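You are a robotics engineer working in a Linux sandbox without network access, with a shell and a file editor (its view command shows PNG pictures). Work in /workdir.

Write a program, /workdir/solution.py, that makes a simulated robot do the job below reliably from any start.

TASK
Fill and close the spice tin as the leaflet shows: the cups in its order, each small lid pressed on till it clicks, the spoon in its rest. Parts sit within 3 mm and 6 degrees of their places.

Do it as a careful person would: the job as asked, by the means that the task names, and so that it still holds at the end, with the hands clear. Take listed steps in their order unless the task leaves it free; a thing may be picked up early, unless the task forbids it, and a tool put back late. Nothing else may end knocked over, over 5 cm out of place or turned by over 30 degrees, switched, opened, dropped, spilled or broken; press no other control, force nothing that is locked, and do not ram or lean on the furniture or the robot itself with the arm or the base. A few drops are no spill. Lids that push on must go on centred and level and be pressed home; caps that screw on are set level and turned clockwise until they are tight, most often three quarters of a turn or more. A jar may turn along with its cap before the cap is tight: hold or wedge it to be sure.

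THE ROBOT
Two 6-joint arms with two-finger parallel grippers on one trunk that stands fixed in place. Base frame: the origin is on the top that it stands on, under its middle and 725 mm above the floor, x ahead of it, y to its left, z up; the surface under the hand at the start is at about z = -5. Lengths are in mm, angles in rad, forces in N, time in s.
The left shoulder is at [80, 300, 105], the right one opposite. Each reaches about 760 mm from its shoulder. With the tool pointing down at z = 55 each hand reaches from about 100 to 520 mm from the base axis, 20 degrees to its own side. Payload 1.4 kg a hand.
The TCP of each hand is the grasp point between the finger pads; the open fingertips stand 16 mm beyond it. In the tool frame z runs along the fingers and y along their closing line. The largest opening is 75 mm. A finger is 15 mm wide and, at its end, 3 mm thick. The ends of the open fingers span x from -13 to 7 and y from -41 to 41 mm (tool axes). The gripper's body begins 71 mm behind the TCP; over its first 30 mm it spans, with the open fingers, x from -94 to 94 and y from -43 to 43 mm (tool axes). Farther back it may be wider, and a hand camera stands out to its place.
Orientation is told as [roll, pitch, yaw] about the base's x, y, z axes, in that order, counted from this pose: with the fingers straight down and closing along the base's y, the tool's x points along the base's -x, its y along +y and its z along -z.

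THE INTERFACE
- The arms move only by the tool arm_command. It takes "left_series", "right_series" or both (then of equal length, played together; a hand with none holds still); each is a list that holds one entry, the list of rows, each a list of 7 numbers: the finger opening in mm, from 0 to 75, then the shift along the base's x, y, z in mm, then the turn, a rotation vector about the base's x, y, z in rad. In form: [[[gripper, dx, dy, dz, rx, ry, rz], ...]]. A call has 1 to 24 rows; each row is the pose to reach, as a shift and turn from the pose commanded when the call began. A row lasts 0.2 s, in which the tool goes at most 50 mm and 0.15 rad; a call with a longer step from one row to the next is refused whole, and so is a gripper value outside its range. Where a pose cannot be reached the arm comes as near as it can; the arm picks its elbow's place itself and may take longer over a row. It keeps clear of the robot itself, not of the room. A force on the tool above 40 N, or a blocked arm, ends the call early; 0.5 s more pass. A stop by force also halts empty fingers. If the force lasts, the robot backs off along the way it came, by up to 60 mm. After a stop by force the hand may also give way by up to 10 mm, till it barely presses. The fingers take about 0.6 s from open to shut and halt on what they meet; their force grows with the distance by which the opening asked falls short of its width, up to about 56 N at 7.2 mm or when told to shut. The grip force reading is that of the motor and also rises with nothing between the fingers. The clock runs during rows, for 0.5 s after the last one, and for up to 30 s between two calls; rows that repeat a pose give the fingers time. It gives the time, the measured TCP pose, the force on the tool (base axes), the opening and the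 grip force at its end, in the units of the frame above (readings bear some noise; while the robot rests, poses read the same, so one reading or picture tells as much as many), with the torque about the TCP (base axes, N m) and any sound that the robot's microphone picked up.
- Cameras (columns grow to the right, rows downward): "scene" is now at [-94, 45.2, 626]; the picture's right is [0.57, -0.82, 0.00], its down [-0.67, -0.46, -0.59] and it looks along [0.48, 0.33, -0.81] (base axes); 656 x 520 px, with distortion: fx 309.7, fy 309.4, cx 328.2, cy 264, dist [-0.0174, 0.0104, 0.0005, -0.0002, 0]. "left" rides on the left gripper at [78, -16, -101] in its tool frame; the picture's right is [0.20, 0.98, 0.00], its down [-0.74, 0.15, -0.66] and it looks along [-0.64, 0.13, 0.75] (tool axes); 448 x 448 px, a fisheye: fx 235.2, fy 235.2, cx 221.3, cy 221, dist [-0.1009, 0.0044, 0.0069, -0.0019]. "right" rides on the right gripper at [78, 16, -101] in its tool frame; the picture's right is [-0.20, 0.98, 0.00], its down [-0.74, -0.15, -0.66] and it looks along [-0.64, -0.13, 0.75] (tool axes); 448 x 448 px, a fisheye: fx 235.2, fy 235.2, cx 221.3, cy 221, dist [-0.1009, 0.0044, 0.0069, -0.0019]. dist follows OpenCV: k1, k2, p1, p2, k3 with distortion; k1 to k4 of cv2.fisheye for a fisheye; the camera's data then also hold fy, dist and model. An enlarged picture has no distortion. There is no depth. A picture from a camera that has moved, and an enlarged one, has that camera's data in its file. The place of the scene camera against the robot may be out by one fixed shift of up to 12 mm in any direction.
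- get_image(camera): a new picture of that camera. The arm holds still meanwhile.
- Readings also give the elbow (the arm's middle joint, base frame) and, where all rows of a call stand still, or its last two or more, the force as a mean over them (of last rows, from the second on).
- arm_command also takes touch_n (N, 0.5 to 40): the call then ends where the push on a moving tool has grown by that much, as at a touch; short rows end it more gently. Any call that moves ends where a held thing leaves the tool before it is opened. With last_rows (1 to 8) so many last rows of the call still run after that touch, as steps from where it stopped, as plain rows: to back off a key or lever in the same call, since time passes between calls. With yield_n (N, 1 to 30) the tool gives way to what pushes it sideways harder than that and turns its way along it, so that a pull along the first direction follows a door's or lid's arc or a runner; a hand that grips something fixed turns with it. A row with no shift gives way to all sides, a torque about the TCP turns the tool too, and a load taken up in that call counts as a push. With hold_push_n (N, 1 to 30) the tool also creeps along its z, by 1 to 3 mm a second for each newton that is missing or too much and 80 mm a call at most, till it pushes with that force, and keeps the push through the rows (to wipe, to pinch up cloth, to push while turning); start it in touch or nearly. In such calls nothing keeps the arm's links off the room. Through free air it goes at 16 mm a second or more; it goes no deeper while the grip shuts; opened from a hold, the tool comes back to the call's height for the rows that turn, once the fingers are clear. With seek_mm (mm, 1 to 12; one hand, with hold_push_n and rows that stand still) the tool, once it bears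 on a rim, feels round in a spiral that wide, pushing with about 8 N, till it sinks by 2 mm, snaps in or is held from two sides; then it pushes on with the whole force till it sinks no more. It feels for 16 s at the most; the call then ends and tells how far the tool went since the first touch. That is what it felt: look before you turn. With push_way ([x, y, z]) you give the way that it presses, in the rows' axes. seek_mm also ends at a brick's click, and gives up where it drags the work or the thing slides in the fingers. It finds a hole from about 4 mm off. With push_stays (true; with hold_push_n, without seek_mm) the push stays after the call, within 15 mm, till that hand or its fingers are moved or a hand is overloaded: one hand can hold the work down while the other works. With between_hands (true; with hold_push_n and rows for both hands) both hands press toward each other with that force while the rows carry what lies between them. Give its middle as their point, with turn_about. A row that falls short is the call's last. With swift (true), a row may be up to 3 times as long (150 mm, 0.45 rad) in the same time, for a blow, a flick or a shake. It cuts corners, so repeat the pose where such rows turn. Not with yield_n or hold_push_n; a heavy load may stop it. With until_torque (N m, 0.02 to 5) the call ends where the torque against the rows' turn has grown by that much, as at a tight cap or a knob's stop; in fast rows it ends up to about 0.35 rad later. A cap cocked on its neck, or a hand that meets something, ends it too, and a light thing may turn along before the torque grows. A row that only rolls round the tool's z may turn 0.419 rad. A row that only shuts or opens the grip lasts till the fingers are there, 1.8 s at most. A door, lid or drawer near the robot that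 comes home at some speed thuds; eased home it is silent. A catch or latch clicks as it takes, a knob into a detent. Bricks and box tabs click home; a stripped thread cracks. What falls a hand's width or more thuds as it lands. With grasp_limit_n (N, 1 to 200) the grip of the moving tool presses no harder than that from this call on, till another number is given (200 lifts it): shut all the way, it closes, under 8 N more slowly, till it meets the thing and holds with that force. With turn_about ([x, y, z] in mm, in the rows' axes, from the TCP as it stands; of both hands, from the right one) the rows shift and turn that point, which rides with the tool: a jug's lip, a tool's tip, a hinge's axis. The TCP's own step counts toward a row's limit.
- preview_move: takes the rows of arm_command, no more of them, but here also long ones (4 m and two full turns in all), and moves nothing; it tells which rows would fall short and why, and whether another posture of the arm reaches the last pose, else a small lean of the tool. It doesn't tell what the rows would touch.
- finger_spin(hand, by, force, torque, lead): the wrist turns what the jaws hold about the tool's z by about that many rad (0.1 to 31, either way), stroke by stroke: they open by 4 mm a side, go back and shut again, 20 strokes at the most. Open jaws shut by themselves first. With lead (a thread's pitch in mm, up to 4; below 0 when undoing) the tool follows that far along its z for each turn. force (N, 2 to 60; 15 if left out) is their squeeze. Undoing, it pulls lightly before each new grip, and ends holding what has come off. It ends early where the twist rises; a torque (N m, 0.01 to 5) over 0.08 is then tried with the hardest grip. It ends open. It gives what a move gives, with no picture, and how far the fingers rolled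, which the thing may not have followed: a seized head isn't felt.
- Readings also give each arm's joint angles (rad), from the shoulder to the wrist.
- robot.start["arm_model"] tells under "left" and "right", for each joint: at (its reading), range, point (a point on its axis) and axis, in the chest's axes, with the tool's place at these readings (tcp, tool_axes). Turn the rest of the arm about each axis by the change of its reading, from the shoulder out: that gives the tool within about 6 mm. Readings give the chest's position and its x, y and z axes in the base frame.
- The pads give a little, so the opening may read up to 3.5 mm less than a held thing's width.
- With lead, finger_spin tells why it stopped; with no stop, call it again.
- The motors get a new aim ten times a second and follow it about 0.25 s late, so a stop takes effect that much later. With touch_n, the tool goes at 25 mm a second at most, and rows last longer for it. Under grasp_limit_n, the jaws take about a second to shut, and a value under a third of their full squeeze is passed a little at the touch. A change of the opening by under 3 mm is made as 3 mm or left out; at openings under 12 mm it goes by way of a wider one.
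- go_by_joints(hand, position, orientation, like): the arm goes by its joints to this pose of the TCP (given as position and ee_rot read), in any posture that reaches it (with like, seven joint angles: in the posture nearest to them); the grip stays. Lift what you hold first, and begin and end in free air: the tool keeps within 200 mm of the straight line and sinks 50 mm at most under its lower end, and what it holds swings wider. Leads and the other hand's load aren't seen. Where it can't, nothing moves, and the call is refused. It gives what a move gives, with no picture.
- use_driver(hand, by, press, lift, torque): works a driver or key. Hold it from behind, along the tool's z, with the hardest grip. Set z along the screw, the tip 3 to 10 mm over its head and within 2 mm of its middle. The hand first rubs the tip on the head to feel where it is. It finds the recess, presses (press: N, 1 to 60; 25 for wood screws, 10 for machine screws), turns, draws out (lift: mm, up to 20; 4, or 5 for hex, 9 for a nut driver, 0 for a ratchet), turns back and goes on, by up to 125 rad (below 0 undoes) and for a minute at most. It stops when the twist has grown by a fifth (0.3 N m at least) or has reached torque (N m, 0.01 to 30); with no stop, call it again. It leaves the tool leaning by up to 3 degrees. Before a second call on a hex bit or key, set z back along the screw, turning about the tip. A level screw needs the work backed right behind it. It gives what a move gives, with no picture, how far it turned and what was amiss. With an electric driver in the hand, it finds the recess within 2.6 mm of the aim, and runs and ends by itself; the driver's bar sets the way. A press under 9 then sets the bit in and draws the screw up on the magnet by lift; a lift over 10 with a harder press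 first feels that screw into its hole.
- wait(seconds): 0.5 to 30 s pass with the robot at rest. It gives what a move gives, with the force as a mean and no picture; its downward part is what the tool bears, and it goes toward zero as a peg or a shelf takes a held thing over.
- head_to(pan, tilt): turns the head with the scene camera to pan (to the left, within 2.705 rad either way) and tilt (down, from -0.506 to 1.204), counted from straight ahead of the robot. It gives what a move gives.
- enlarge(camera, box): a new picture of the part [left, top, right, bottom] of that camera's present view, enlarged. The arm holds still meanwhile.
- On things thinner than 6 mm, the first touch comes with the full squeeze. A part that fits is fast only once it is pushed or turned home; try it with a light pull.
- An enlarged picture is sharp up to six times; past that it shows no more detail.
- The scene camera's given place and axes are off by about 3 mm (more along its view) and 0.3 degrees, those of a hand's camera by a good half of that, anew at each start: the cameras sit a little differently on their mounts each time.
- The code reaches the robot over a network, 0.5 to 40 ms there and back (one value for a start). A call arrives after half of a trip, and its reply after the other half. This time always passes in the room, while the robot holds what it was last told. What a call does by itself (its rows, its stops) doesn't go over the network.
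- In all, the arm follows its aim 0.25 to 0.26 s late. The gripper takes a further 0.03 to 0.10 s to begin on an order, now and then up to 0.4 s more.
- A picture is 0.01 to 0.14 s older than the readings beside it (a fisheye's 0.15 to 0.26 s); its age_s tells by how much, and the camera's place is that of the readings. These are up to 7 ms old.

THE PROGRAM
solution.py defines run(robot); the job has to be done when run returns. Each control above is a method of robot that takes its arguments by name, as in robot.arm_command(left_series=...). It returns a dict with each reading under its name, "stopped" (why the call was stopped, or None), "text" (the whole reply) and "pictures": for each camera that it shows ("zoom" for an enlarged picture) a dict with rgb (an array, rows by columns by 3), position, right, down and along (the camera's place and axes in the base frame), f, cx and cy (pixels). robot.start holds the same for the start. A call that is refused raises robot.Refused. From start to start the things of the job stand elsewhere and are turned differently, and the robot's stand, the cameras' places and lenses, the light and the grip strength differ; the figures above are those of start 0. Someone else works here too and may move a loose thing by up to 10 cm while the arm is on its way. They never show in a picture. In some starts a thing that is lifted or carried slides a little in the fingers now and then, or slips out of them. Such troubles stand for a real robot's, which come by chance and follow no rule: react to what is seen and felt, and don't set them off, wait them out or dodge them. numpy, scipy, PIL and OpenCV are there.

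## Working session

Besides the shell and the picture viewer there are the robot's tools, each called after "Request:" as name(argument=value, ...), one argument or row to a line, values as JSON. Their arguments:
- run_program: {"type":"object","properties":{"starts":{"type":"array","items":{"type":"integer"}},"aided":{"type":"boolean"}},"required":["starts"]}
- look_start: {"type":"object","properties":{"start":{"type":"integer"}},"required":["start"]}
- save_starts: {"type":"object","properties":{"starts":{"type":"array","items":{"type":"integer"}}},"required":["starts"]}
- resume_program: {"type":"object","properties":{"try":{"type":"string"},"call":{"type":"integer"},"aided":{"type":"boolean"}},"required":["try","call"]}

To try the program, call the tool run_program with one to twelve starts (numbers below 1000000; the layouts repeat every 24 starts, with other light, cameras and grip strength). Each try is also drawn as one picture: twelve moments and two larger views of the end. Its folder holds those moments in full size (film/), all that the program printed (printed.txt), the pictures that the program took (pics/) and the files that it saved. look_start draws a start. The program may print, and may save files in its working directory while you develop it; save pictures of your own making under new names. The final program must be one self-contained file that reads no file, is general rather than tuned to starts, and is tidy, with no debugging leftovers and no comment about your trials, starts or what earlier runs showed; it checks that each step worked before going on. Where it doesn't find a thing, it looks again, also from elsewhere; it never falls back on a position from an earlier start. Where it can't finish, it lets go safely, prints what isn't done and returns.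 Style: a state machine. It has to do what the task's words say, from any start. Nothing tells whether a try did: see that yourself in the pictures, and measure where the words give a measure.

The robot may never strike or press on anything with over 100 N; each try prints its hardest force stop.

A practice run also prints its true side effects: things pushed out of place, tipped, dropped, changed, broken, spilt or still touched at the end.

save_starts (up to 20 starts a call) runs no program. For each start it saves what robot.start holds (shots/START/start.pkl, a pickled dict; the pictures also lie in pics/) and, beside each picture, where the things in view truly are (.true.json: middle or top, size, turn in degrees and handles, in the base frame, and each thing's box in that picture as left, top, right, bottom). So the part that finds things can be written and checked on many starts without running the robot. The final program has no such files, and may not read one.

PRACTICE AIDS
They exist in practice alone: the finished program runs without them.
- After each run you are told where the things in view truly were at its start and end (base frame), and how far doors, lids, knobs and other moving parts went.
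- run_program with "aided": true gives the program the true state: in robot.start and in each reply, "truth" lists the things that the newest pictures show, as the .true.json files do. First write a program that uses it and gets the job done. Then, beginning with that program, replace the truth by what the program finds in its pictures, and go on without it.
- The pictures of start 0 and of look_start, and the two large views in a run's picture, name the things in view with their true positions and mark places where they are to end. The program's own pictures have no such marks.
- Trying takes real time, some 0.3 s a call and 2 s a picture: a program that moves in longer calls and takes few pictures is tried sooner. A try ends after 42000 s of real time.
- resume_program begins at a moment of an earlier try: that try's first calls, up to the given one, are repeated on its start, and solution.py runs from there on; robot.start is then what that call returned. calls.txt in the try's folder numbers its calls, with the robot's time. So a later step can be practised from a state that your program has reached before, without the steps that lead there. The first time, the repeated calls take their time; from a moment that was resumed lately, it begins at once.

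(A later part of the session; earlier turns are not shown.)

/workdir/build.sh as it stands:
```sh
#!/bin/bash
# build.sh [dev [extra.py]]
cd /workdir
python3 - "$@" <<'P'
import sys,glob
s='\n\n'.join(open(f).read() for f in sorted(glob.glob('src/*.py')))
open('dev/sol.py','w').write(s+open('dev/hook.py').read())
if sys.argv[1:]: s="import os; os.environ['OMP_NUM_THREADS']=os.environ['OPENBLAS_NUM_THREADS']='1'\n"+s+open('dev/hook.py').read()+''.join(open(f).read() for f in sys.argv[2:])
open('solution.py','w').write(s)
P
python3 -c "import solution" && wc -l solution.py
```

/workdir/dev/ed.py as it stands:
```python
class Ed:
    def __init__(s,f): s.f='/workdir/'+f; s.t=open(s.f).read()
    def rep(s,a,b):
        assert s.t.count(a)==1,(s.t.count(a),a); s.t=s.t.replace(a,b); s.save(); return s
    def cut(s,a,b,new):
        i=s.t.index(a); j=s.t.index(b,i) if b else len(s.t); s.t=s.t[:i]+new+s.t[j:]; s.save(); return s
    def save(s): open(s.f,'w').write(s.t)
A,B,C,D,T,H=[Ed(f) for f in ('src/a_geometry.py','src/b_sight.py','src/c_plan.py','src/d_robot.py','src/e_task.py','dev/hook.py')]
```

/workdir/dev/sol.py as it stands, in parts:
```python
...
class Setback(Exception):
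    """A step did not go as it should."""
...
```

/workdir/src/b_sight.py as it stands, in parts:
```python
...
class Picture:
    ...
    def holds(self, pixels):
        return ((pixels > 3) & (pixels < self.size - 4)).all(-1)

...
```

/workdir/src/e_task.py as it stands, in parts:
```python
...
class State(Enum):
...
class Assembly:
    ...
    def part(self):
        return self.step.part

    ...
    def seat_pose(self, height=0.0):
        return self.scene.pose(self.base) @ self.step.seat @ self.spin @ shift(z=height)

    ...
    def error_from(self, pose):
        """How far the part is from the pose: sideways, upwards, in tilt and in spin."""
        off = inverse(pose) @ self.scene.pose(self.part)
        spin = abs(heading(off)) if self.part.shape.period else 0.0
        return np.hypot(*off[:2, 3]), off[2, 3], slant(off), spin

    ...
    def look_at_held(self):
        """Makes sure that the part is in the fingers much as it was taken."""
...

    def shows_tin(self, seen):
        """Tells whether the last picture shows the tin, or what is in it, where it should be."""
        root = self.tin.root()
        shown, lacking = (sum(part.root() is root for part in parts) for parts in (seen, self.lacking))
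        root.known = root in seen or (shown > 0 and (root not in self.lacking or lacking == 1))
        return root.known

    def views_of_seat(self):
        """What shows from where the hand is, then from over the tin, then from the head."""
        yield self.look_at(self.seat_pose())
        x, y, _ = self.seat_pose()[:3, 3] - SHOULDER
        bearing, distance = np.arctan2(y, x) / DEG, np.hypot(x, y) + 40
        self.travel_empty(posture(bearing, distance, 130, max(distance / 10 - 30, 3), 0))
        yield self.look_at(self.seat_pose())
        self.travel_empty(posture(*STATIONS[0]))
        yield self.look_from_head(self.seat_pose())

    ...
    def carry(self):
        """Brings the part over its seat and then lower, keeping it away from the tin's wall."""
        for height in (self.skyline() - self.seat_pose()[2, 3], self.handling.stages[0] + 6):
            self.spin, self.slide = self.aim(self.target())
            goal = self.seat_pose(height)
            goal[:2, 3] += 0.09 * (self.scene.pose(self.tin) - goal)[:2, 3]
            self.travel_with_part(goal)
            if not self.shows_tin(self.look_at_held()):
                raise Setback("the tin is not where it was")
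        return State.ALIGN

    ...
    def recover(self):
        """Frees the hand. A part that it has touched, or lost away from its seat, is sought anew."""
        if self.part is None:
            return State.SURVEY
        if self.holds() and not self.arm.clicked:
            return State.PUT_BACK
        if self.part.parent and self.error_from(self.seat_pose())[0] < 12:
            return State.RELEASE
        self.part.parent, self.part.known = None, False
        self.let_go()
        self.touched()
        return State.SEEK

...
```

```bash
cd /workdir/dev; cat > e35.py <<'E'
from ed import *
T.cut('''    def shows_tin(self, seen):''','''    def views_of_seat(self):''','''    def look_at_tin(self):
        """Makes sure of the held part, and that the tin or what is in it shows under it."""
        seen, root = self.look_at_held(), self.tin.root()
        shown = [part for part in seen if part.root() is root]
        lacking = [part for part in self.lacking if part.root() is root and part not in seen]
        if not shown or (root in lacking and len(lacking) > 1):
            root.known = False
        if not root.known:
            raise Setback("the tin is not where it was")

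''')
T.rep('''            if not self.shows_tin(self.look_at_held()):
                raise Setback("the tin is not where it was")
''','''            self.look_at_tin()
''')
T.rep('''        if self.holds() and not self.arm.clicked:
            return State.PUT_BACK
        if self.part.parent and self.error_from(self.seat_pose())[0] < 12:
            return State.RELEASE
''','''        at_seat = self.part.parent is not None and self.error_from(self.seat_pose())[0] < 12
        if self.holds() and not (at_seat and self.arm.clicked):
            return State.PUT_BACK
        if at_seat:
            return State.RELEASE
''')
T.rep('''A part that it has touched, or lost away from its seat, is sought anew.''','''A part that it touched, or lost away from its seat, is sought anew.''')
E
python3 e35.py; cd ..; ./build.sh dev dev/o_f.py
```

```text
1719 solution.py
```

Request:
run_program(
  starts=[74,75,76,77],
  aided=true,
)

```text
start 74: the program ran to its end; ended at 800 s after 622 calls; force stops 0; side effects: none; picture: runs/023_start74/film.png
truly, at the start (base frame, mm): round spice tin middle [314.0, 297.0, 36.0], turned -103.0 degrees; salt cup middle [294.0, 631.0, 21.0], turned -103.0 degrees; turmeric cup middle [275.0, 549.0, 21.0], turned -103.0 degrees; chilli cup middle [312.0, 713.0, 21.0], turned -103.0 degrees; mustard cup middle [257.0, 467.0, 21.0], turned -103.0 degrees; fennel cup middle [378.0, 612.0, 21.0], turned -103.0 degrees; cumin cup middle [341.0, 448.0, 21.0], turned -103.0 degrees; rock salt cup middle [359.0, 530.0, 21.0], turned -103.0 degrees; big tin lid middle [352.0, -19.0, 20.0], turned -103.0 degrees; spice spoon middle [413.0, 690.0, 9.0], turned -13.0 degrees; small cup lid middle [186.0, 172.0, 14.0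], turned -103.0 degrees; small cup lid middle [254.0, 157.0, 14.0], turned -103.0 degrees; small cup lid middle [167.0, 90.0, 14.0], turned -103.0 degrees; small cup lid middle [236.0, 75.0, 14.0], turned -103.0 degrees; small cup lid middle [149.0, 8.0, 14.0], turned -103.0 degrees; small cup lid middle [217.0, -7.0, 14.0], turned -103.0 degrees
truly, at the end (base frame, mm): round spice tin middle [314.0, 297.0, 36.0], turned -103.0 degrees; salt cup middle [313.0, 297.0, 25.0], turned -173.0 degrees; turmeric cup middle [357.0, 256.0, 25.0], turned 150.0 degrees; chilli cup middle [372.0, 316.0, 25.0], turned -160.0 degrees; mustard cup middle [326.0, 356.0, 25.0], turned -55.0 degrees; fennel cup middle [269.0, 337.0, 25.0], turned 171.0 degrees; cumin cup middle [257.0, 278.0, 25.0], turned -135.0 degrees; rock salt cup middle [301.0, 239.0, 25.0], turned -99.0 degrees; big tin lid middle [315.0, 298.0, 78.0], turned -102.0 degrees; spice spoon middle [263.0, 309.0, 77.0], turned -102.0 degrees; small cup lid middle [326.0, 356.0, 47.0], turned -96.0 degrees; small cup lid middle [313.0, 297.0, 47.0], turned -31.0 degrees; small cup lid middle [372.0, 316.0, 47.0], turned -35.0 degrees; orange t-shirt middle [243.0, -277.0, 26.0], its own corners (two of the hem, then the upper outer ends) [[165.0, -263.0, -4.0], [238.0, -272.0, -4.0], [268.0, -384.0, -4.0], [208.0, -190.0, -4.0]], the middle of its top edge [320.0, -319.0, 0.0], 21% lying open; napkin middle [294.0, 928.0, -5.0], its own corners [[196.0, 1092.0, -5.0], [132.0, 840.0, -5.0], [386.0, 772.0, -5.0], [450.0, 1024.0, -4.0]], 100% lying open; green work board middle [348.0, 289.0, -1.0], turned -103.0 degrees
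undone [] ['CARRY>REC@45', 'SEEK>SUR@51', 'CARRY>REC@298', 'SEEK>SUR@304', 'CARRY>REC@521', 'SEEK>SUR@527'] cpu 161

start 75: the program ran to its end; ended at 735 s after 589 calls; force stops 0; side effects: none; picture: runs/023_start75/film.png
truly, at the start (base frame, mm): round spice tin middle [297.0, 372.0, 36.0], turned -98.0 degrees; salt cup middle [250.0, 702.0, 21.0], turned -98.0 degrees; turmeric cup middle [238.0, 619.0, 21.0], turned -98.0 degrees; chilli cup middle [262.0, 786.0, 21.0], turned -98.0 degrees; mustard cup middle [226.0, 536.0, 21.0], turned -98.0 degrees; fennel cup middle [335.0, 690.0, 21.0], turned -98.0 degrees; cumin cup middle [312.0, 524.0, 21.0], turned -98.0 degrees; rock salt cup middle [323.0, 607.0, 21.0], turned -98.0 degrees; big tin lid middle [361.0, 60.0, 20.0], turned -98.0 degrees; spice spoon middle [364.0, 771.0, 9.0], turned -8.0 degrees; small cup lid middle [180.0, 237.0, 14.0], turned -98.0 degrees; small cup lid middle [250.0, 227.0, 14.0], turned -98.0 degrees; small cup lid middle [169.0, 153.0, 14.0], turned -98.0 degrees; small cup lid middle [238.0, 144.0, 14.0], turned -98.0 degrees; small cup lid middle [157.0, 70.0, 14.0], turned -98.0 degrees; small cup lid middle [226.0, 60.0, 14.0], turned -98.0 degrees
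truly, at the end (base frame, mm): round spice tin middle [297.0, 372.0, 36.0], turned -98.0 degrees; turmeric cup middle [344.0, 335.0, 25.0], turned 149.0 degrees; mustard cup middle [306.0, 431.0, 25.0], turned -51.0 degrees; fennel cup middle [250.0, 407.0, 25.0], turned 169.0 degrees; cumin cup middle [242.0, 349.0, 25.0], turned -110.0 degrees; rock salt cup middle [289.0, 313.0, 25.0], turned -151.0 degrees; big tin lid middle [298.0, 372.0, 78.0], turned -98.0 degrees; spice spoon middle [245.0, 379.0, 77.0], turned -98.0 degrees; small cup lid middle [298.0, 371.0, 47.0], turned -10.0 degrees; small cup lid middle [353.0, 394.0, 47.0], turned -35.0 degrees; orange t-shirt middle [272.0, -235.0, 27.0], its own corners (two of the hem, then the upper outer ends) [[193.0, -228.0, -4.0], [265.0, -230.0, -4.0], [306.0, -339.0, -4.0], [229.0, -151.0, -4.0]], the middle of its top edge [351.0, -269.0, 0.0], 21% lying open; green work board middle [332.0, 367.0, -1.0], turned -98.0 degrees; napkin middle [219.0, 971.0, -5.0], its own corners [[107.0, 1125.0, -5.0], [65.0, 869.0, -5.0], [324.0, 822.0, -5.0], [366.0, 1079.0, -4.0]], 100% lying open
undone [] ['APPROACH>CHO@237', 'APPROACH>SEE@461', 'CARRY>REC@484', 'SEEK>SUR@490', 'APPROACH>SEE@541'] cpu 149

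start 76: the program ran to its end; ended at 932 s after 766 calls; force stops 0; side effects: none; picture: runs/023_start76/film.png
truly, at the start (base frame, mm): round spice tin middle [303.0, 321.0, 40.0], turned -100.0 degrees; salt cup middle [270.0, 654.0, 25.0], turned -100.0 degrees; turmeric cup middle [255.0, 571.0, 25.0], turned -100.0 degrees; chilli cup middle [285.0, 736.0, 25.0], turned -100.0 degrees; mustard cup middle [239.0, 488.0, 25.0], turned -100.0 degrees; fennel cup middle [355.0, 638.0, 25.0], turned -100.0 degrees; cumin cup middle [324.0, 473.0, 25.0], turned -100.0 degrees; rock salt cup middle [339.0, 555.0, 25.0], turned -100.0 degrees; big tin lid middle [354.0, 7.0, 24.0], turned -100.0 degrees; spice spoon middle [387.0, 717.0, 13.0], turned -10.0 degrees; small cup lid middle [181.0, 191.0, 18.0], turned -100.0 degrees; small cup lid middle [249.0, 178.0, 18.0], turned -100.0 degrees; small cup lid middle [165.0, 109.0, 18.0], turned -100.0 degrees; small cup lid middle [234.0, 96.0, 18.0], turned -100.0 degrees; small cup lid middle [150.0, 26.0, 18.0], turned -100.0 degrees; small cup lid middle [219.0, 13.0, 18.0], turned -100.0 degrees
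truly, at the end (base frame, mm): round spice tin middle [303.0, 321.0, 40.0], turned -100.0 degrees; salt cup middle [304.0, 321.0, 29.0], turned -166.0 degrees; turmeric cup middle [349.0, 282.0, 29.0], turned 150.0 degrees; chilli cup middle [359.0, 341.0, 29.0], turned -168.0 degrees; mustard cup middle [313.0, 379.0, 29.0], turned -30.0 degrees; fennel cup middle [258.0, 360.0, 29.0], turned 171.0 degrees; cumin cup middle [247.0, 301.0, 29.0], turned -126.0 degrees; rock salt cup middle [292.0, 263.0, 29.0], turned -86.0 degrees; big tin lid middle [305.0, 321.0, 82.0], turned -100.0 degrees; spice spoon middle [252.0, 330.0, 84.0], turned -113.0 degrees; small cup lid middle [304.0, 321.0, 51.0], turned -19.0 degrees; small cup lid middle [359.0, 341.0, 51.0], turned -30.0 degrees; orange t-shirt middle [250.0, -257.0, 30.0], its own corners (two of the hem, then the upper outer ends) [[172.0, -247.0, 0.0], [244.0, -252.0, 0.0], [280.0, -363.0, 0.0], [211.0, -171.0, 0.0]], the middle of its top edge [328.0, -295.0, 3.0], 21% lying open; green work board middle [338.0, 315.0, 3.0], turned -100.0 degrees; napkin middle [249.0, 949.0, -1.0], its own corners [[144.0, 1109.0, -1.0], [91.0, 854.0, -1.0], [347.0, 797.0, -1.0], [401.0, 1051.0, 0.0]], 100% lying open
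undone ['spoon'] ['APPROACH>SEE@60', 'CHECK>CHO@570', 'GRASP>REC@574', 'SEEK>SUR@578', 'APPROACH>SEE@590', 'SEEK>SUR@592', 'APPROACH>REC@671', 'SEEK>SUR@675'] cpu 262

start 77: the program ran to its end; ended at 430 s after 264 calls; force stops 0; side effects: none; picture: runs/023_start77/film.png
truly, at the start (base frame, mm): round spice tin middle [280.0, 341.0, 39.0], turned -93.0 degrees; salt cup middle [202.0, 666.0, 24.0], turned -93.0 degrees; turmeric cup middle [198.0, 582.0, 24.0], turned -93.0 degrees; chilli cup middle [206.0, 750.0, 24.0], turned -93.0 degrees; mustard cup middle [194.0, 498.0, 24.0], turned -93.0 degrees; fennel cup middle [288.0, 662.0, 24.0], turned -93.0 degrees; cumin cup middle [280.0, 494.0, 24.0], turned -93.0 degrees; rock salt cup middle [284.0, 578.0, 24.0], turned -93.0 degrees; big tin lid middle [373.0, 36.0, 24.0], turned -93.0 degrees; spice spoon middle [309.0, 745.0, 13.0], turned -3.0 degrees; small cup lid middle [176.0, 196.0, 18.0], turned -93.0 degrees; small cup lid middle [246.0, 192.0, 18.0], turned -93.0 degrees; small cup lid middle [172.0, 112.0, 18.0], turned -93.0 degrees; small cup lid middle [242.0, 108.0, 18.0], turned -93.0 degrees; small cup lid middle [168.0, 28.0, 18.0], turned -93.0 degrees; small cup lid middle [238.0, 25.0, 18.0], turned -93.0 degrees
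truly, at the end (base frame, mm): round spice tin middle [299.0, 606.0, 39.0], turned -18.0 degrees; salt cup middle [299.0, 605.0, 28.0], turned -82.0 degrees; turmeric cup middle [345.0, 645.0, 28.0], turned -125.0 degrees; mustard cup middle [240.0, 624.0, 28.0], turned 38.0 degrees; fennel cup middle [274.0, 648.0, 62.0], turned -93.0 degrees; cumin cup middle [180.0, 633.0, 24.0], turned -74.0 degrees; rock salt cup middle [204.0, 686.0, 24.0], turned -94.0 degrees; big tin lid middle [373.0, 36.0, 24.0], turned -93.0 degrees; spice spoon middle [309.0, 745.0, 13.0], turned -3.0 degrees; small cup lid middle [176.0, 196.0, 18.0], turned -93.0 degrees; small cup lid middle [246.0, 192.0, 18.0], turned -93.0 degrees; small cup lid middle [172.0, 112.0, 18.0], turned -93.0 degrees; small cup lid middle [242.0, 109.0, 18.0], turned -93.0 degrees; small cup lid middle [168.0, 28.0, 18.0], turned -93.0 degrees; small cup lid middle [238.0, 25.0, 18.0], turned -93.0 degrees; small cup lid middle [164.0, -56.0, 18.0], turned -93.0 degrees
undone ['turmeric cup'] ['CHECK>CHO@137', 'CHOOSE>SUR@137', 'APPROACH>SEE@149', 'APPROACH>SEE@153', 'CARRY>REC@172', 'SEEK>SUR@179', 'APPROACH>REC@197', 'SEEK>SUR@201', 'APPROACH>SEE@243', 'SEEK>SUR@245'] cpu 202
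```

```bash
cd /workdir && ls && wc -l src/*.py && cat build.sh && cat lg.sh
```

```text
build.sh
dev
lg.sh
mont.py
pics
runs
shots
solution.py
src
start0
  258 src/a_geometry.py
  567 src/b_sight.py
  206 src/c_plan.py
  153 src/d_robot.py
  448 src/e_task.py
 1632 total
#!/bin/bash
# build.sh [dev [extra.py]]
cd /workdir
python3 - "$@" <<'P'
import sys,glob
s='\n\n'.join(open(f).read() for f in sorted(glob.glob('src/*.py')))
open('dev/sol.py','w').write(s+open('dev/hook.py').read())
if sys.argv[1:]: s="import os; os.environ['OMP_NUM_THREADS']=os.environ['OPENBLAS_NUM_THREADS']='1'\n"+s+open('dev/hook.py').read()+''.join(open(f).read() for f in sys.argv[2:])
open('solution.py','w').write(s)
P
python3 -c "import solution" && wc -l solution.py
#!/bin/bash
# lg.sh run from to [width]
awk -v a=$2 -v b=$3 '{if (match($0,/^  #[0-9]+/)) n=substr($0,4,RLENGTH-3)+0; if (n>=a && n<=b) print}' /workdir/runs/*$1/out.txt | sed 's/  */ /g; s/\[ /[/g; s/ \]/]/g; s/, / /g' | cut -c1-${4:-190}
```

```bash
cd /workdir && cat src/e_task.py
```

```text
# ---------------------------------------------------------------- the job

# The leaflet's cups in its order: the spice, its Lab colour, and its bearing in the tin in degrees,
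# counted to the left from the back. The first cup goes in the middle.
SPICES = (("salt", (75, -1, 5), None), ("mustard", (23, 1, 3), 90), ("chilli", (42, 38, 29), 30),
          ("turmeric", (58, 13, 53), -30), ("rock salt", (54, 16, 13), -90),
          ("cumin", (32, 7, 15), -150), ("fennel", (47, -14, 30), 150))

# The hand's stations in a survey: bearing and distance from the arm's foot, height, lean and spin,
# with angles in degrees. At each, the head looks at the patches of the table if a part is missing.
STATIONS = ((75, 300, 130, 8, 0), (-15, 380, 130, 10, 0), (-45, 270, 105, 20, -75),
            (-55, 350, 105, 5, 0), (-35, 260, 105, 25, 70), (5, 250, 150, 0, 0),
            (45, 250, 130, 0, 0), (55, 330, 110, 5, 45), (60, 420, 125, 15, -40))
PATCHES = ((320, 330), (380, 50), (210, 130), (200, -40), (360, -110), (250, 540), (300, 730),
           (420, 600))
ON_THE_MAT = spread(3, 0.05, 0.04, 2)
ANYWHERE = spread(3, 2.5, 3, 3)
IN_THE_HAND = spread(1.5, 1.5, 2, 2)
SLIDING = spread(0.7, 1, 1, 0.7)
FLEXED = spread(0.7, 1, 0.3, 0.2)
NUDGED = spread(0.5, 0.1, 0.15, 0.5)
ON_ITS_SEAT = spread(1, 1, 1, 1.5)
MOST_TRIES, MOST_SETBACKS = 7, 30


class State(Enum):
    SURVEY = auto()
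    CHOOSE = auto()
    APPROACH = auto()
    GRASP = auto()
    CARRY = auto()
    ALIGN = auto()
    SET_DOWN = auto()
    PRESS = auto()
    CENTRE = auto()
    RELEASE = auto()
    CHECK = auto()
    RECOVER = auto()
    PUT_BACK = auto()
    SEEK = auto()
    WITHDRAW = auto()
    END = auto()


@dataclass
class Step:
    """One step of the leaflet: a part of this shape goes on a seat of an earlier step's part."""
    name: str
    shape: Shape
    on: "Step"
    seat: np.ndarray
    colour: tuple = None
    part: Frame = None
    tries: int = 0
    done: bool = False


def leaflet(tin):
    first = Step("tin", TIN, None, np.eye(4), part=tin, done=True)
    cups = [Step(f"{name} cup", CUP, first, shift(z=TIN_FLOOR) if bearing is None
                 else turn(z=bearing * DEG) @ shift(CUP_CIRCLE, 0, TIN_FLOOR), colour)
            for name, colour, bearing in SPICES]
    lids = [Step(f"lid of the {cup.name}", SMALL_LID, cup, shift(z=CUP_HEIGHT - SMALL_PLUG))
            for cup in cups]
    big_lid = Step("big lid", BIG_LID, first, shift(z=TIN_HEIGHT - BIG_PLUG))
    rest = shift(REST_X, 0, BIG_LID_TOP) @ turn(z=-90 * DEG) @ shift(-SPOON_MIDDLE)
    return [*cups, *lids, big_lid, Step("spoon", SPOON, big_lid, rest)]


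def posture(bearing, distance, height, lean, spin):
    return (shift(*SHOULDER[:2], height) @ turn(z=bearing * DEG) @ shift(distance)
            @ turn(z=spin * DEG) @ turn(y=-lean * DEG))


class Assembly:
    """The state machine. Each state is the method of its name and gives the next state."""

    def __init__(self, robot):
        self.scene = Scene()
        self.arm, self.eyes = Arm(robot, self.scene), Eyes(robot, self.scene)
        self.tin = self.scene.add_part("tin", TIN)
        self.steps = leaflet(self.tin)
        for number, step in enumerate(self.steps):
            self.scene.add_part(f"part {number}", step.shape)
        self.step = self.steps[0]
        self.grip = self.stopover = self.taken_from = None
        self.spin, self.slide = np.eye(4), 0.0
        self.calibrated = False
        self.lacking = {}
        self.setbacks = 0

    def run(self):
        state = State.SURVEY
        while state is not State.END:
            state = self.advance(state)
        undone = [step.name for step in self.steps if not step.done]
        print("Not done: " + ", ".join(undone) if undone else "The tin is filled and closed.")

    def advance(self, state):
        try:
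            return getattr(self, state.name.lower())()
        except (Setback, self.arm.robot.Refused, ArithmeticError, ValueError) as setback:
            print(f"{state.name}, {self.step.name}: {setback}")
            self.setbacks += 1
            if state is State.WITHDRAW:
                return State.END
            return State.RECOVER if self.setbacks < MOST_SETBACKS else State.WITHDRAW

    # The step at hand.

    @property
    def part(self):
        return self.step.part

    @property
    def base(self):
        return self.step.on.part

    @property
    def handling(self):
        return HANDLING[self.step.shape]

    def target(self):
        pose = self.scene.pose(self.base) @ self.step.seat
        return Site(self.scene, self.part, pose, self.skyline() - pose[2, 3])

    def aim(self, site):
        """The spin and the slide with which the part, as it is held, is best set down there."""
        costs = site.placing([inverse(self.part.local)])
        if costs.min() == np.inf:
            raise Setback("as it lies in the fingers, it can't be brought to its place")
        slide, _, spin = np.unravel_index(costs.argmin(), costs.shape)
        return site.spins[spin], self.handling.slides[slide]

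    def seat_pose(self, height=0.0):
        return self.scene.pose(self.base) @ self.step.seat @ self.spin @ shift(z=height)

    def hand_for(self, pose):
        """The hand's pose that gives the held part this pose."""
        return pose @ inverse(self.part.local)

    def hand_over_part(self, height):
        return shift(z=height) @ self.scene.pose(self.part) @ self.grip.reach

    def error_from(self, pose):
        """How far the part is from the pose: sideways, upwards, in tilt and in spin."""
        off = inverse(pose) @ self.scene.pose(self.part)
        spin = abs(heading(off)) if self.part.shape.period else 0.0
        return np.hypot(*off[:2, 3]), off[2, 3], slant(off), spin

    def pick_part(self):
        """The loose part for the step: the cup of its colour, or the part nearest to the tin."""
        parts = [part for part in self.scene.known_parts()
                 if part.shape is self.step.shape and part.parent is None]
        if self.step.shape is CUP and parts:
            gaps = [[np.sum((self.scene.colour(part) - step.colour) ** 2) for part in parts]
                    for step in self.steps if step.shape is CUP and not step.done]
            parts = [parts[j] for i, j in zip(*linear_sum_assignment(gaps)) if i == 0]
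        tin = self.scene.pose(self.tin)
        return min(parts, key=lambda part: np.linalg.norm((part.local - tin)[:3, 3]), default=None)

    # Looking.

    def all_known(self):
        return self.scene.known_parts() == self.scene.parts

    def take_in(self, picture):
        """Gives the parts that the picture shows, and forgets loose ones that have gone."""
        seen, self.lacking = self.scene.observe(picture)
        for part, in_view in self.lacking.items():
            part.known = bool(part.parent or (in_view < Scene.FULL_VIEW and part.sightings > 1))
        return seen

    def search(self, picture):
        """Until the arm's errors are known, the hand's camera needs a known part to go by."""
        seen = self.take_in(picture)
        if self.calibrated:
            self.scene.search(picture, ANYWHERE, on_the_mat=False)
        elif seen or picture.camera is self.scene.head_camera:
            self.scene.search(picture, ON_THE_MAT, on_the_mat=True)

    def look_at(self, pose):
        return self.take_in(self.eyes.from_hand(pose[:3, 3]))

    def look_from_head(self, pose):
        return self.take_in(self.eyes.from_head(pose[:3, 3], 135))

    def look_at_held(self):
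        """Makes sure that the part is in the fingers much as it was taken."""
        if not self.holds():
            raise Setback("the fingers do not hold it")
        self.scene.loosen(self.part, SLIDING * self.handling.freedom)
        seen = self.look_at(self.scene.pose(self.part))
        lacking = self.part in self.lacking
        if self.step.shape is BIG_LID:
            seen |= self.look_from_head(self.scene.pose(self.part))
        if lacking and self.part not in seen:
            raise Setback("it does not show in the fingers")
        aside, above, tilt, spin = self.error_from(self.arm.pose() @ inverse(self.grip.hold))
        if np.hypot(aside, above) > 7 or max(tilt, spin) > 8 * DEG:
            raise Setback("it has slid in the fingers")
        return seen

    def look_at_tin(self):
        """Makes sure of the held part, and that the tin or what is in it shows under it."""
        seen, root = self.look_at_held(), self.tin.root()
        shown = [part for part in seen if part.root() is root]
        lacking = [part for part in self.lacking if part.root() is root and part not in seen]
        if not shown or (root in lacking and len(lacking) > 1):
            root.known = False
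        if not root.known:
            raise Setback("the tin is not where it was")

    def views_of_seat(self):
        """What shows from where the hand is, then from over the tin, then from the head."""
        yield self.look_at(self.seat_pose())
        x, y, _ = self.seat_pose()[:3, 3] - SHOULDER
        bearing, distance = np.arctan2(y, x) / DEG, np.hypot(x, y) + 40
        self.travel_empty(posture(bearing, distance, 130, max(distance / 10 - 30, 3), 0))
        yield self.look_at(self.seat_pose())
        self.travel_empty(posture(*STATIONS[0]))
        yield self.look_from_head(self.seat_pose())

    # Moving.

    def holds(self):
        return (self.part is not None and self.part.parent is self.scene.hand
                and abs(self.scene.opening - (self.handling.width - 1)) < 3.5)

    def skyline(self):
        """The height at which a thing passes over all that stands on the mat."""
        return CLEAR_AIR + max([TIN_HEIGHT] + [
            self.scene.pose(part)[2, 3] + part.shape.height
            for part in self.scene.parts if part.known and part.parent is not self.scene.hand])

    def travel_empty(self, goal):
        self.arm.travel(goal, self.skyline() - TIP + 4)

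    def travel_with_part(self, pose):
        goal = self.hand_for(pose)
        self.arm.travel(goal, self.skyline() + (goal - pose)[2, 3])

    def let_go(self):
        self.arm.set_fingers(np.clip(self.scene.opening + 4, self.handling.openings[1], WIDE_OPEN))
        hand = self.arm.pose()
        self.arm.follow(([self.arm.raised(hand, hand[2, 3] + 18)], Arm.SLOW),
                        ([self.arm.raised(hand, hand[2, 3] + LOW_LIFT)], Arm.GENTLE))

    def touched(self):
        """Allows for what may have given way while the hand was down in the tin."""
        self.scene.loosen(self.scene.hand, FLEXED)
        self.scene.loosen(self.tin, NUDGED * [1, 1, 0.1, 0.1, 0.1, 1])
        for part in self.scene.known_parts():
            if part.parent is self.tin:
                self.scene.loosen(part, NUDGED)

    # The states.

    def survey(self):
        """Looks round until all parts are known. The first, full round tells the arm's errors."""
        for station in STATIONS:
            self.travel_empty(self.arm.raised(posture(*station), self.skyline() - TIP))
            for x, y in PATCHES:
                if station is STATIONS[0] or not self.all_known():
                    self.search(self.eyes.from_head((x, y, 20), 175))
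            self.search(self.eyes.from_hand())
            if self.calibrated and self.all_known():
                break
        self.calibrated = True
        return State.CHOOSE

    def choose(self):
        """Takes the next step of the leaflet and picks the part for it."""
        self.step = next((step for step in self.steps if not step.done), self.step)
        self.step.tries += 1
        self.arm.clicked = False
        if self.step.done or self.step.tries > MOST_TRIES:
            return State.WITHDRAW
        self.step.part = self.pick_part()
        if self.all_known() or (self.step.tries > 2 and self.part and self.base.located()):
            return State.APPROACH
        return State.SURVEY

    def approach(self):
        """Brings the open hand over the part and makes sure that it is still there."""
        expected = self.scene.pose(self.part)
        self.grip, self.stopover = plan_route(Site(self.scene, self.part, expected), self.target())
        if self.grip is None:
            raise Setback("no grip reaches both it and its seat")
        self.arm.asked_opening = self.grip.opening
        self.travel_empty(self.hand_over_part(HOVER))
        if self.part not in self.look_at(expected):
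            self.part.known = False
            return State.SEEK
        aside, _, tilt, spin = self.error_from(expected)
        if aside > 6 or max(tilt, spin) > 5 * DEG or self.pick_part() is not self.part:
            return State.CHOOSE
        return State.GRASP

    def grasp(self):
        """Sets the fingers beside the part by sight, closes them and lifts it a little."""
        self.arm.follow(([self.hand_over_part(HOVER), self.hand_over_part(4)], Arm.GENTLE))
        for _ in range(4):
            if self.part not in self.look_at(self.scene.pose(self.part)):
                raise Setback("it is no longer between the fingers")
            aside, above, _, _ = self.error_from(self.arm.pose() @ inverse(self.grip.reach))
            if above < -2 and self.arm.push > Arm.FIRM_TOUCH:
                self.arm.bump()
            if (aside < 0.7 and -1.5 < above < 0.7) or self.arm.push > Arm.FIRM_TOUCH:
                break
            self.arm.go(self.hand_over_part(0.5))
        self.taken_from = self.scene.pose(self.part)
        self.arm.set_fingers(0, self.handling.squeeze)
        self.scene.put(self.part, self.arm.pose() @ inverse(self.grip.hold),
                       IN_THE_HAND * self.handling.freedom, self.scene.hand)
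        if not self.holds():
            raise Setback("the fingers have not closed on it")
        self.arm.go(shift(z=12) @ self.arm.pose(), Arm.SLOW)
        self.look_at_held()
        return State.PUT_BACK if self.stopover else State.CARRY

    def carry(self):
        """Brings the part over its seat and then lower, keeping it away from the tin's wall."""
        for height in (self.skyline() - self.seat_pose()[2, 3], self.handling.stages[0] + 6):
            self.spin, self.slide = self.aim(self.target())
            goal = self.seat_pose(height)
            goal[:2, 3] += 0.09 * (self.scene.pose(self.tin) - goal)[:2, 3]
            self.travel_with_part(goal)
            self.look_at_tin()
        return State.ALIGN

    def align(self):
        """Lowers the part by stages, and at each one corrects its pose by sight."""
        for height in np.maximum(self.handling.stages, self.slide + 3):
            for _ in range(6):
                self.arm.go(self.hand_for(self.seat_pose(height)), 12)
                self.look_at_held()
                aside, above, tilt, spin = self.error_from(self.seat_pose(height))
                if above > 2 and self.arm.push > Arm.FIRM_TOUCH:
                    self.arm.bump()
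                if aside < 0.6 + height / 80 and abs(above) < 2.5 and max(tilt, spin) < 1.2 * DEG:
                    break
        return State.PRESS if self.step.shape is SMALL_LID else State.SET_DOWN

    def set_down(self):
        """Lowers the part till it stands or, where the fingers have no room, nearly so far."""
        for _ in range(4):
            height = self.slide or -self.handling.overtravel
            self.arm.go(self.hand_for(self.seat_pose(height)), Arm.SLOW)
            self.touched()
            self.look_at_held()
            aside, above, _, _ = self.error_from(self.seat_pose(self.slide))
            if self.arm.push > Arm.FIRM_TOUCH or (above < 2 and (aside < 0.8 or not self.slide)):
                break
        if aside > 3 or above > 6:
            raise Setback("it does not come down on its seat")
        return State.RELEASE

    def press(self):
        """Pushes the lid straight down, a little harder each time, until it clicks."""
        self.arm.go(self.hand_for(self.seat_pose(2)), Arm.SLOW)
        self.look_at_held()
        self.arm.press_till_click(self.hand_for(self.seat_pose()))
        self.touched()
        if self.arm.clicked:
            return State.CENTRE
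        self.step.tries += 1
        return State.ALIGN if self.step.tries <= MOST_TRIES else State.WITHDRAW

    def centre(self):
        """Shifts the closed cup by its lid if it has been nudged off the middle of its place."""
        place = self.step.on.seat
        for _ in range(4):
            self.look_at_held()
            if self.error_from(self.tin.local @ place)[0] < 1:
                break
            self.base.local[:2, 3] = place[:2, 3]
            self.arm.go(self.hand_for(self.seat_pose(1)), Arm.SLOW)
            self.touched()
        return State.RELEASE

    def release(self):
        sunk = shift(z=-self.error_from(self.seat_pose())[1]) @ self.scene.pose(self.part)
        self.scene.put(self.part, sunk, ON_ITS_SEAT, self.base)
        self.let_go()
        self.touched()
        return State.CHECK

    def check(self):
        """A part that no view shows on its seat counts as loose again, and is set anew."""
        released = found = self.scene.pose(self.part)
        pressed = self.arm.clicked or self.step.shape is not SMALL_LID
        for seen in self.views_of_seat():
            if self.part in seen:
                found = self.scene.pose(self.part)
                aside, above, tilt, spin = self.error_from(self.seat_pose())
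                if pressed and max(aside, abs(above)) < 2.5 and max(tilt, spin) < 4.5 * DEG:
                    if self.step.shape is BIG_LID:
                        self.scene.make_root(self.part, NUDGED)
                    self.step.done = True
                    return State.CHOOSE
            self.scene.put(self.part, released, ON_ITS_SEAT, self.base)
        print(f"CHECK, {self.step.name}: it is not on its seat")
        self.scene.put(self.part, found, ANYWHERE)
        self.part.known = found is not released
        return State.CHOOSE

    def recover(self):
        """Frees the hand. A part that it touched, or lost away from its seat, is sought anew."""
        if self.part is None:
            return State.SURVEY
        at_seat = self.part.parent is not None and self.error_from(self.seat_pose())[0] < 12
        if self.holds() and not (at_seat and self.arm.clicked):
            return State.PUT_BACK
        if at_seat:
            return State.RELEASE
        self.part.parent, self.part.known = None, False
        self.let_go()
        self.touched()
        return State.SEEK

    def put_back(self):
        """Sets the part down on its stopover or, failing that, where it was taken."""
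        stopover, self.stopover = self.stopover, None
        pose = stopover.pose @ self.aim(stopover)[0] if stopover else self.taken_from
        self.travel_with_part(shift(z=10) @ pose)
        self.arm.go(self.hand_for(pose), Arm.SLOW)
        self.scene.put(self.part, pose, ANYWHERE)
        self.let_go()
        return State.SEEK

    def seek(self):
        """Looks round the place under the hand for what is missing."""
        below = self.arm.pose()[:3, 3] * (1, 1, 0)
        self.search(self.eyes.from_hand(below))
        self.search(self.eyes.from_head(below, 175))
        return State.CHOOSE if self.all_known() else State.SURVEY

    def withdraw(self):
        if self.holds():
            self.arm.lower_to_touch()
            self.let_go()
        self.travel_empty(posture(*STATIONS[0]))
        return State.END


def run(robot):
    Assembly(robot).run()
```

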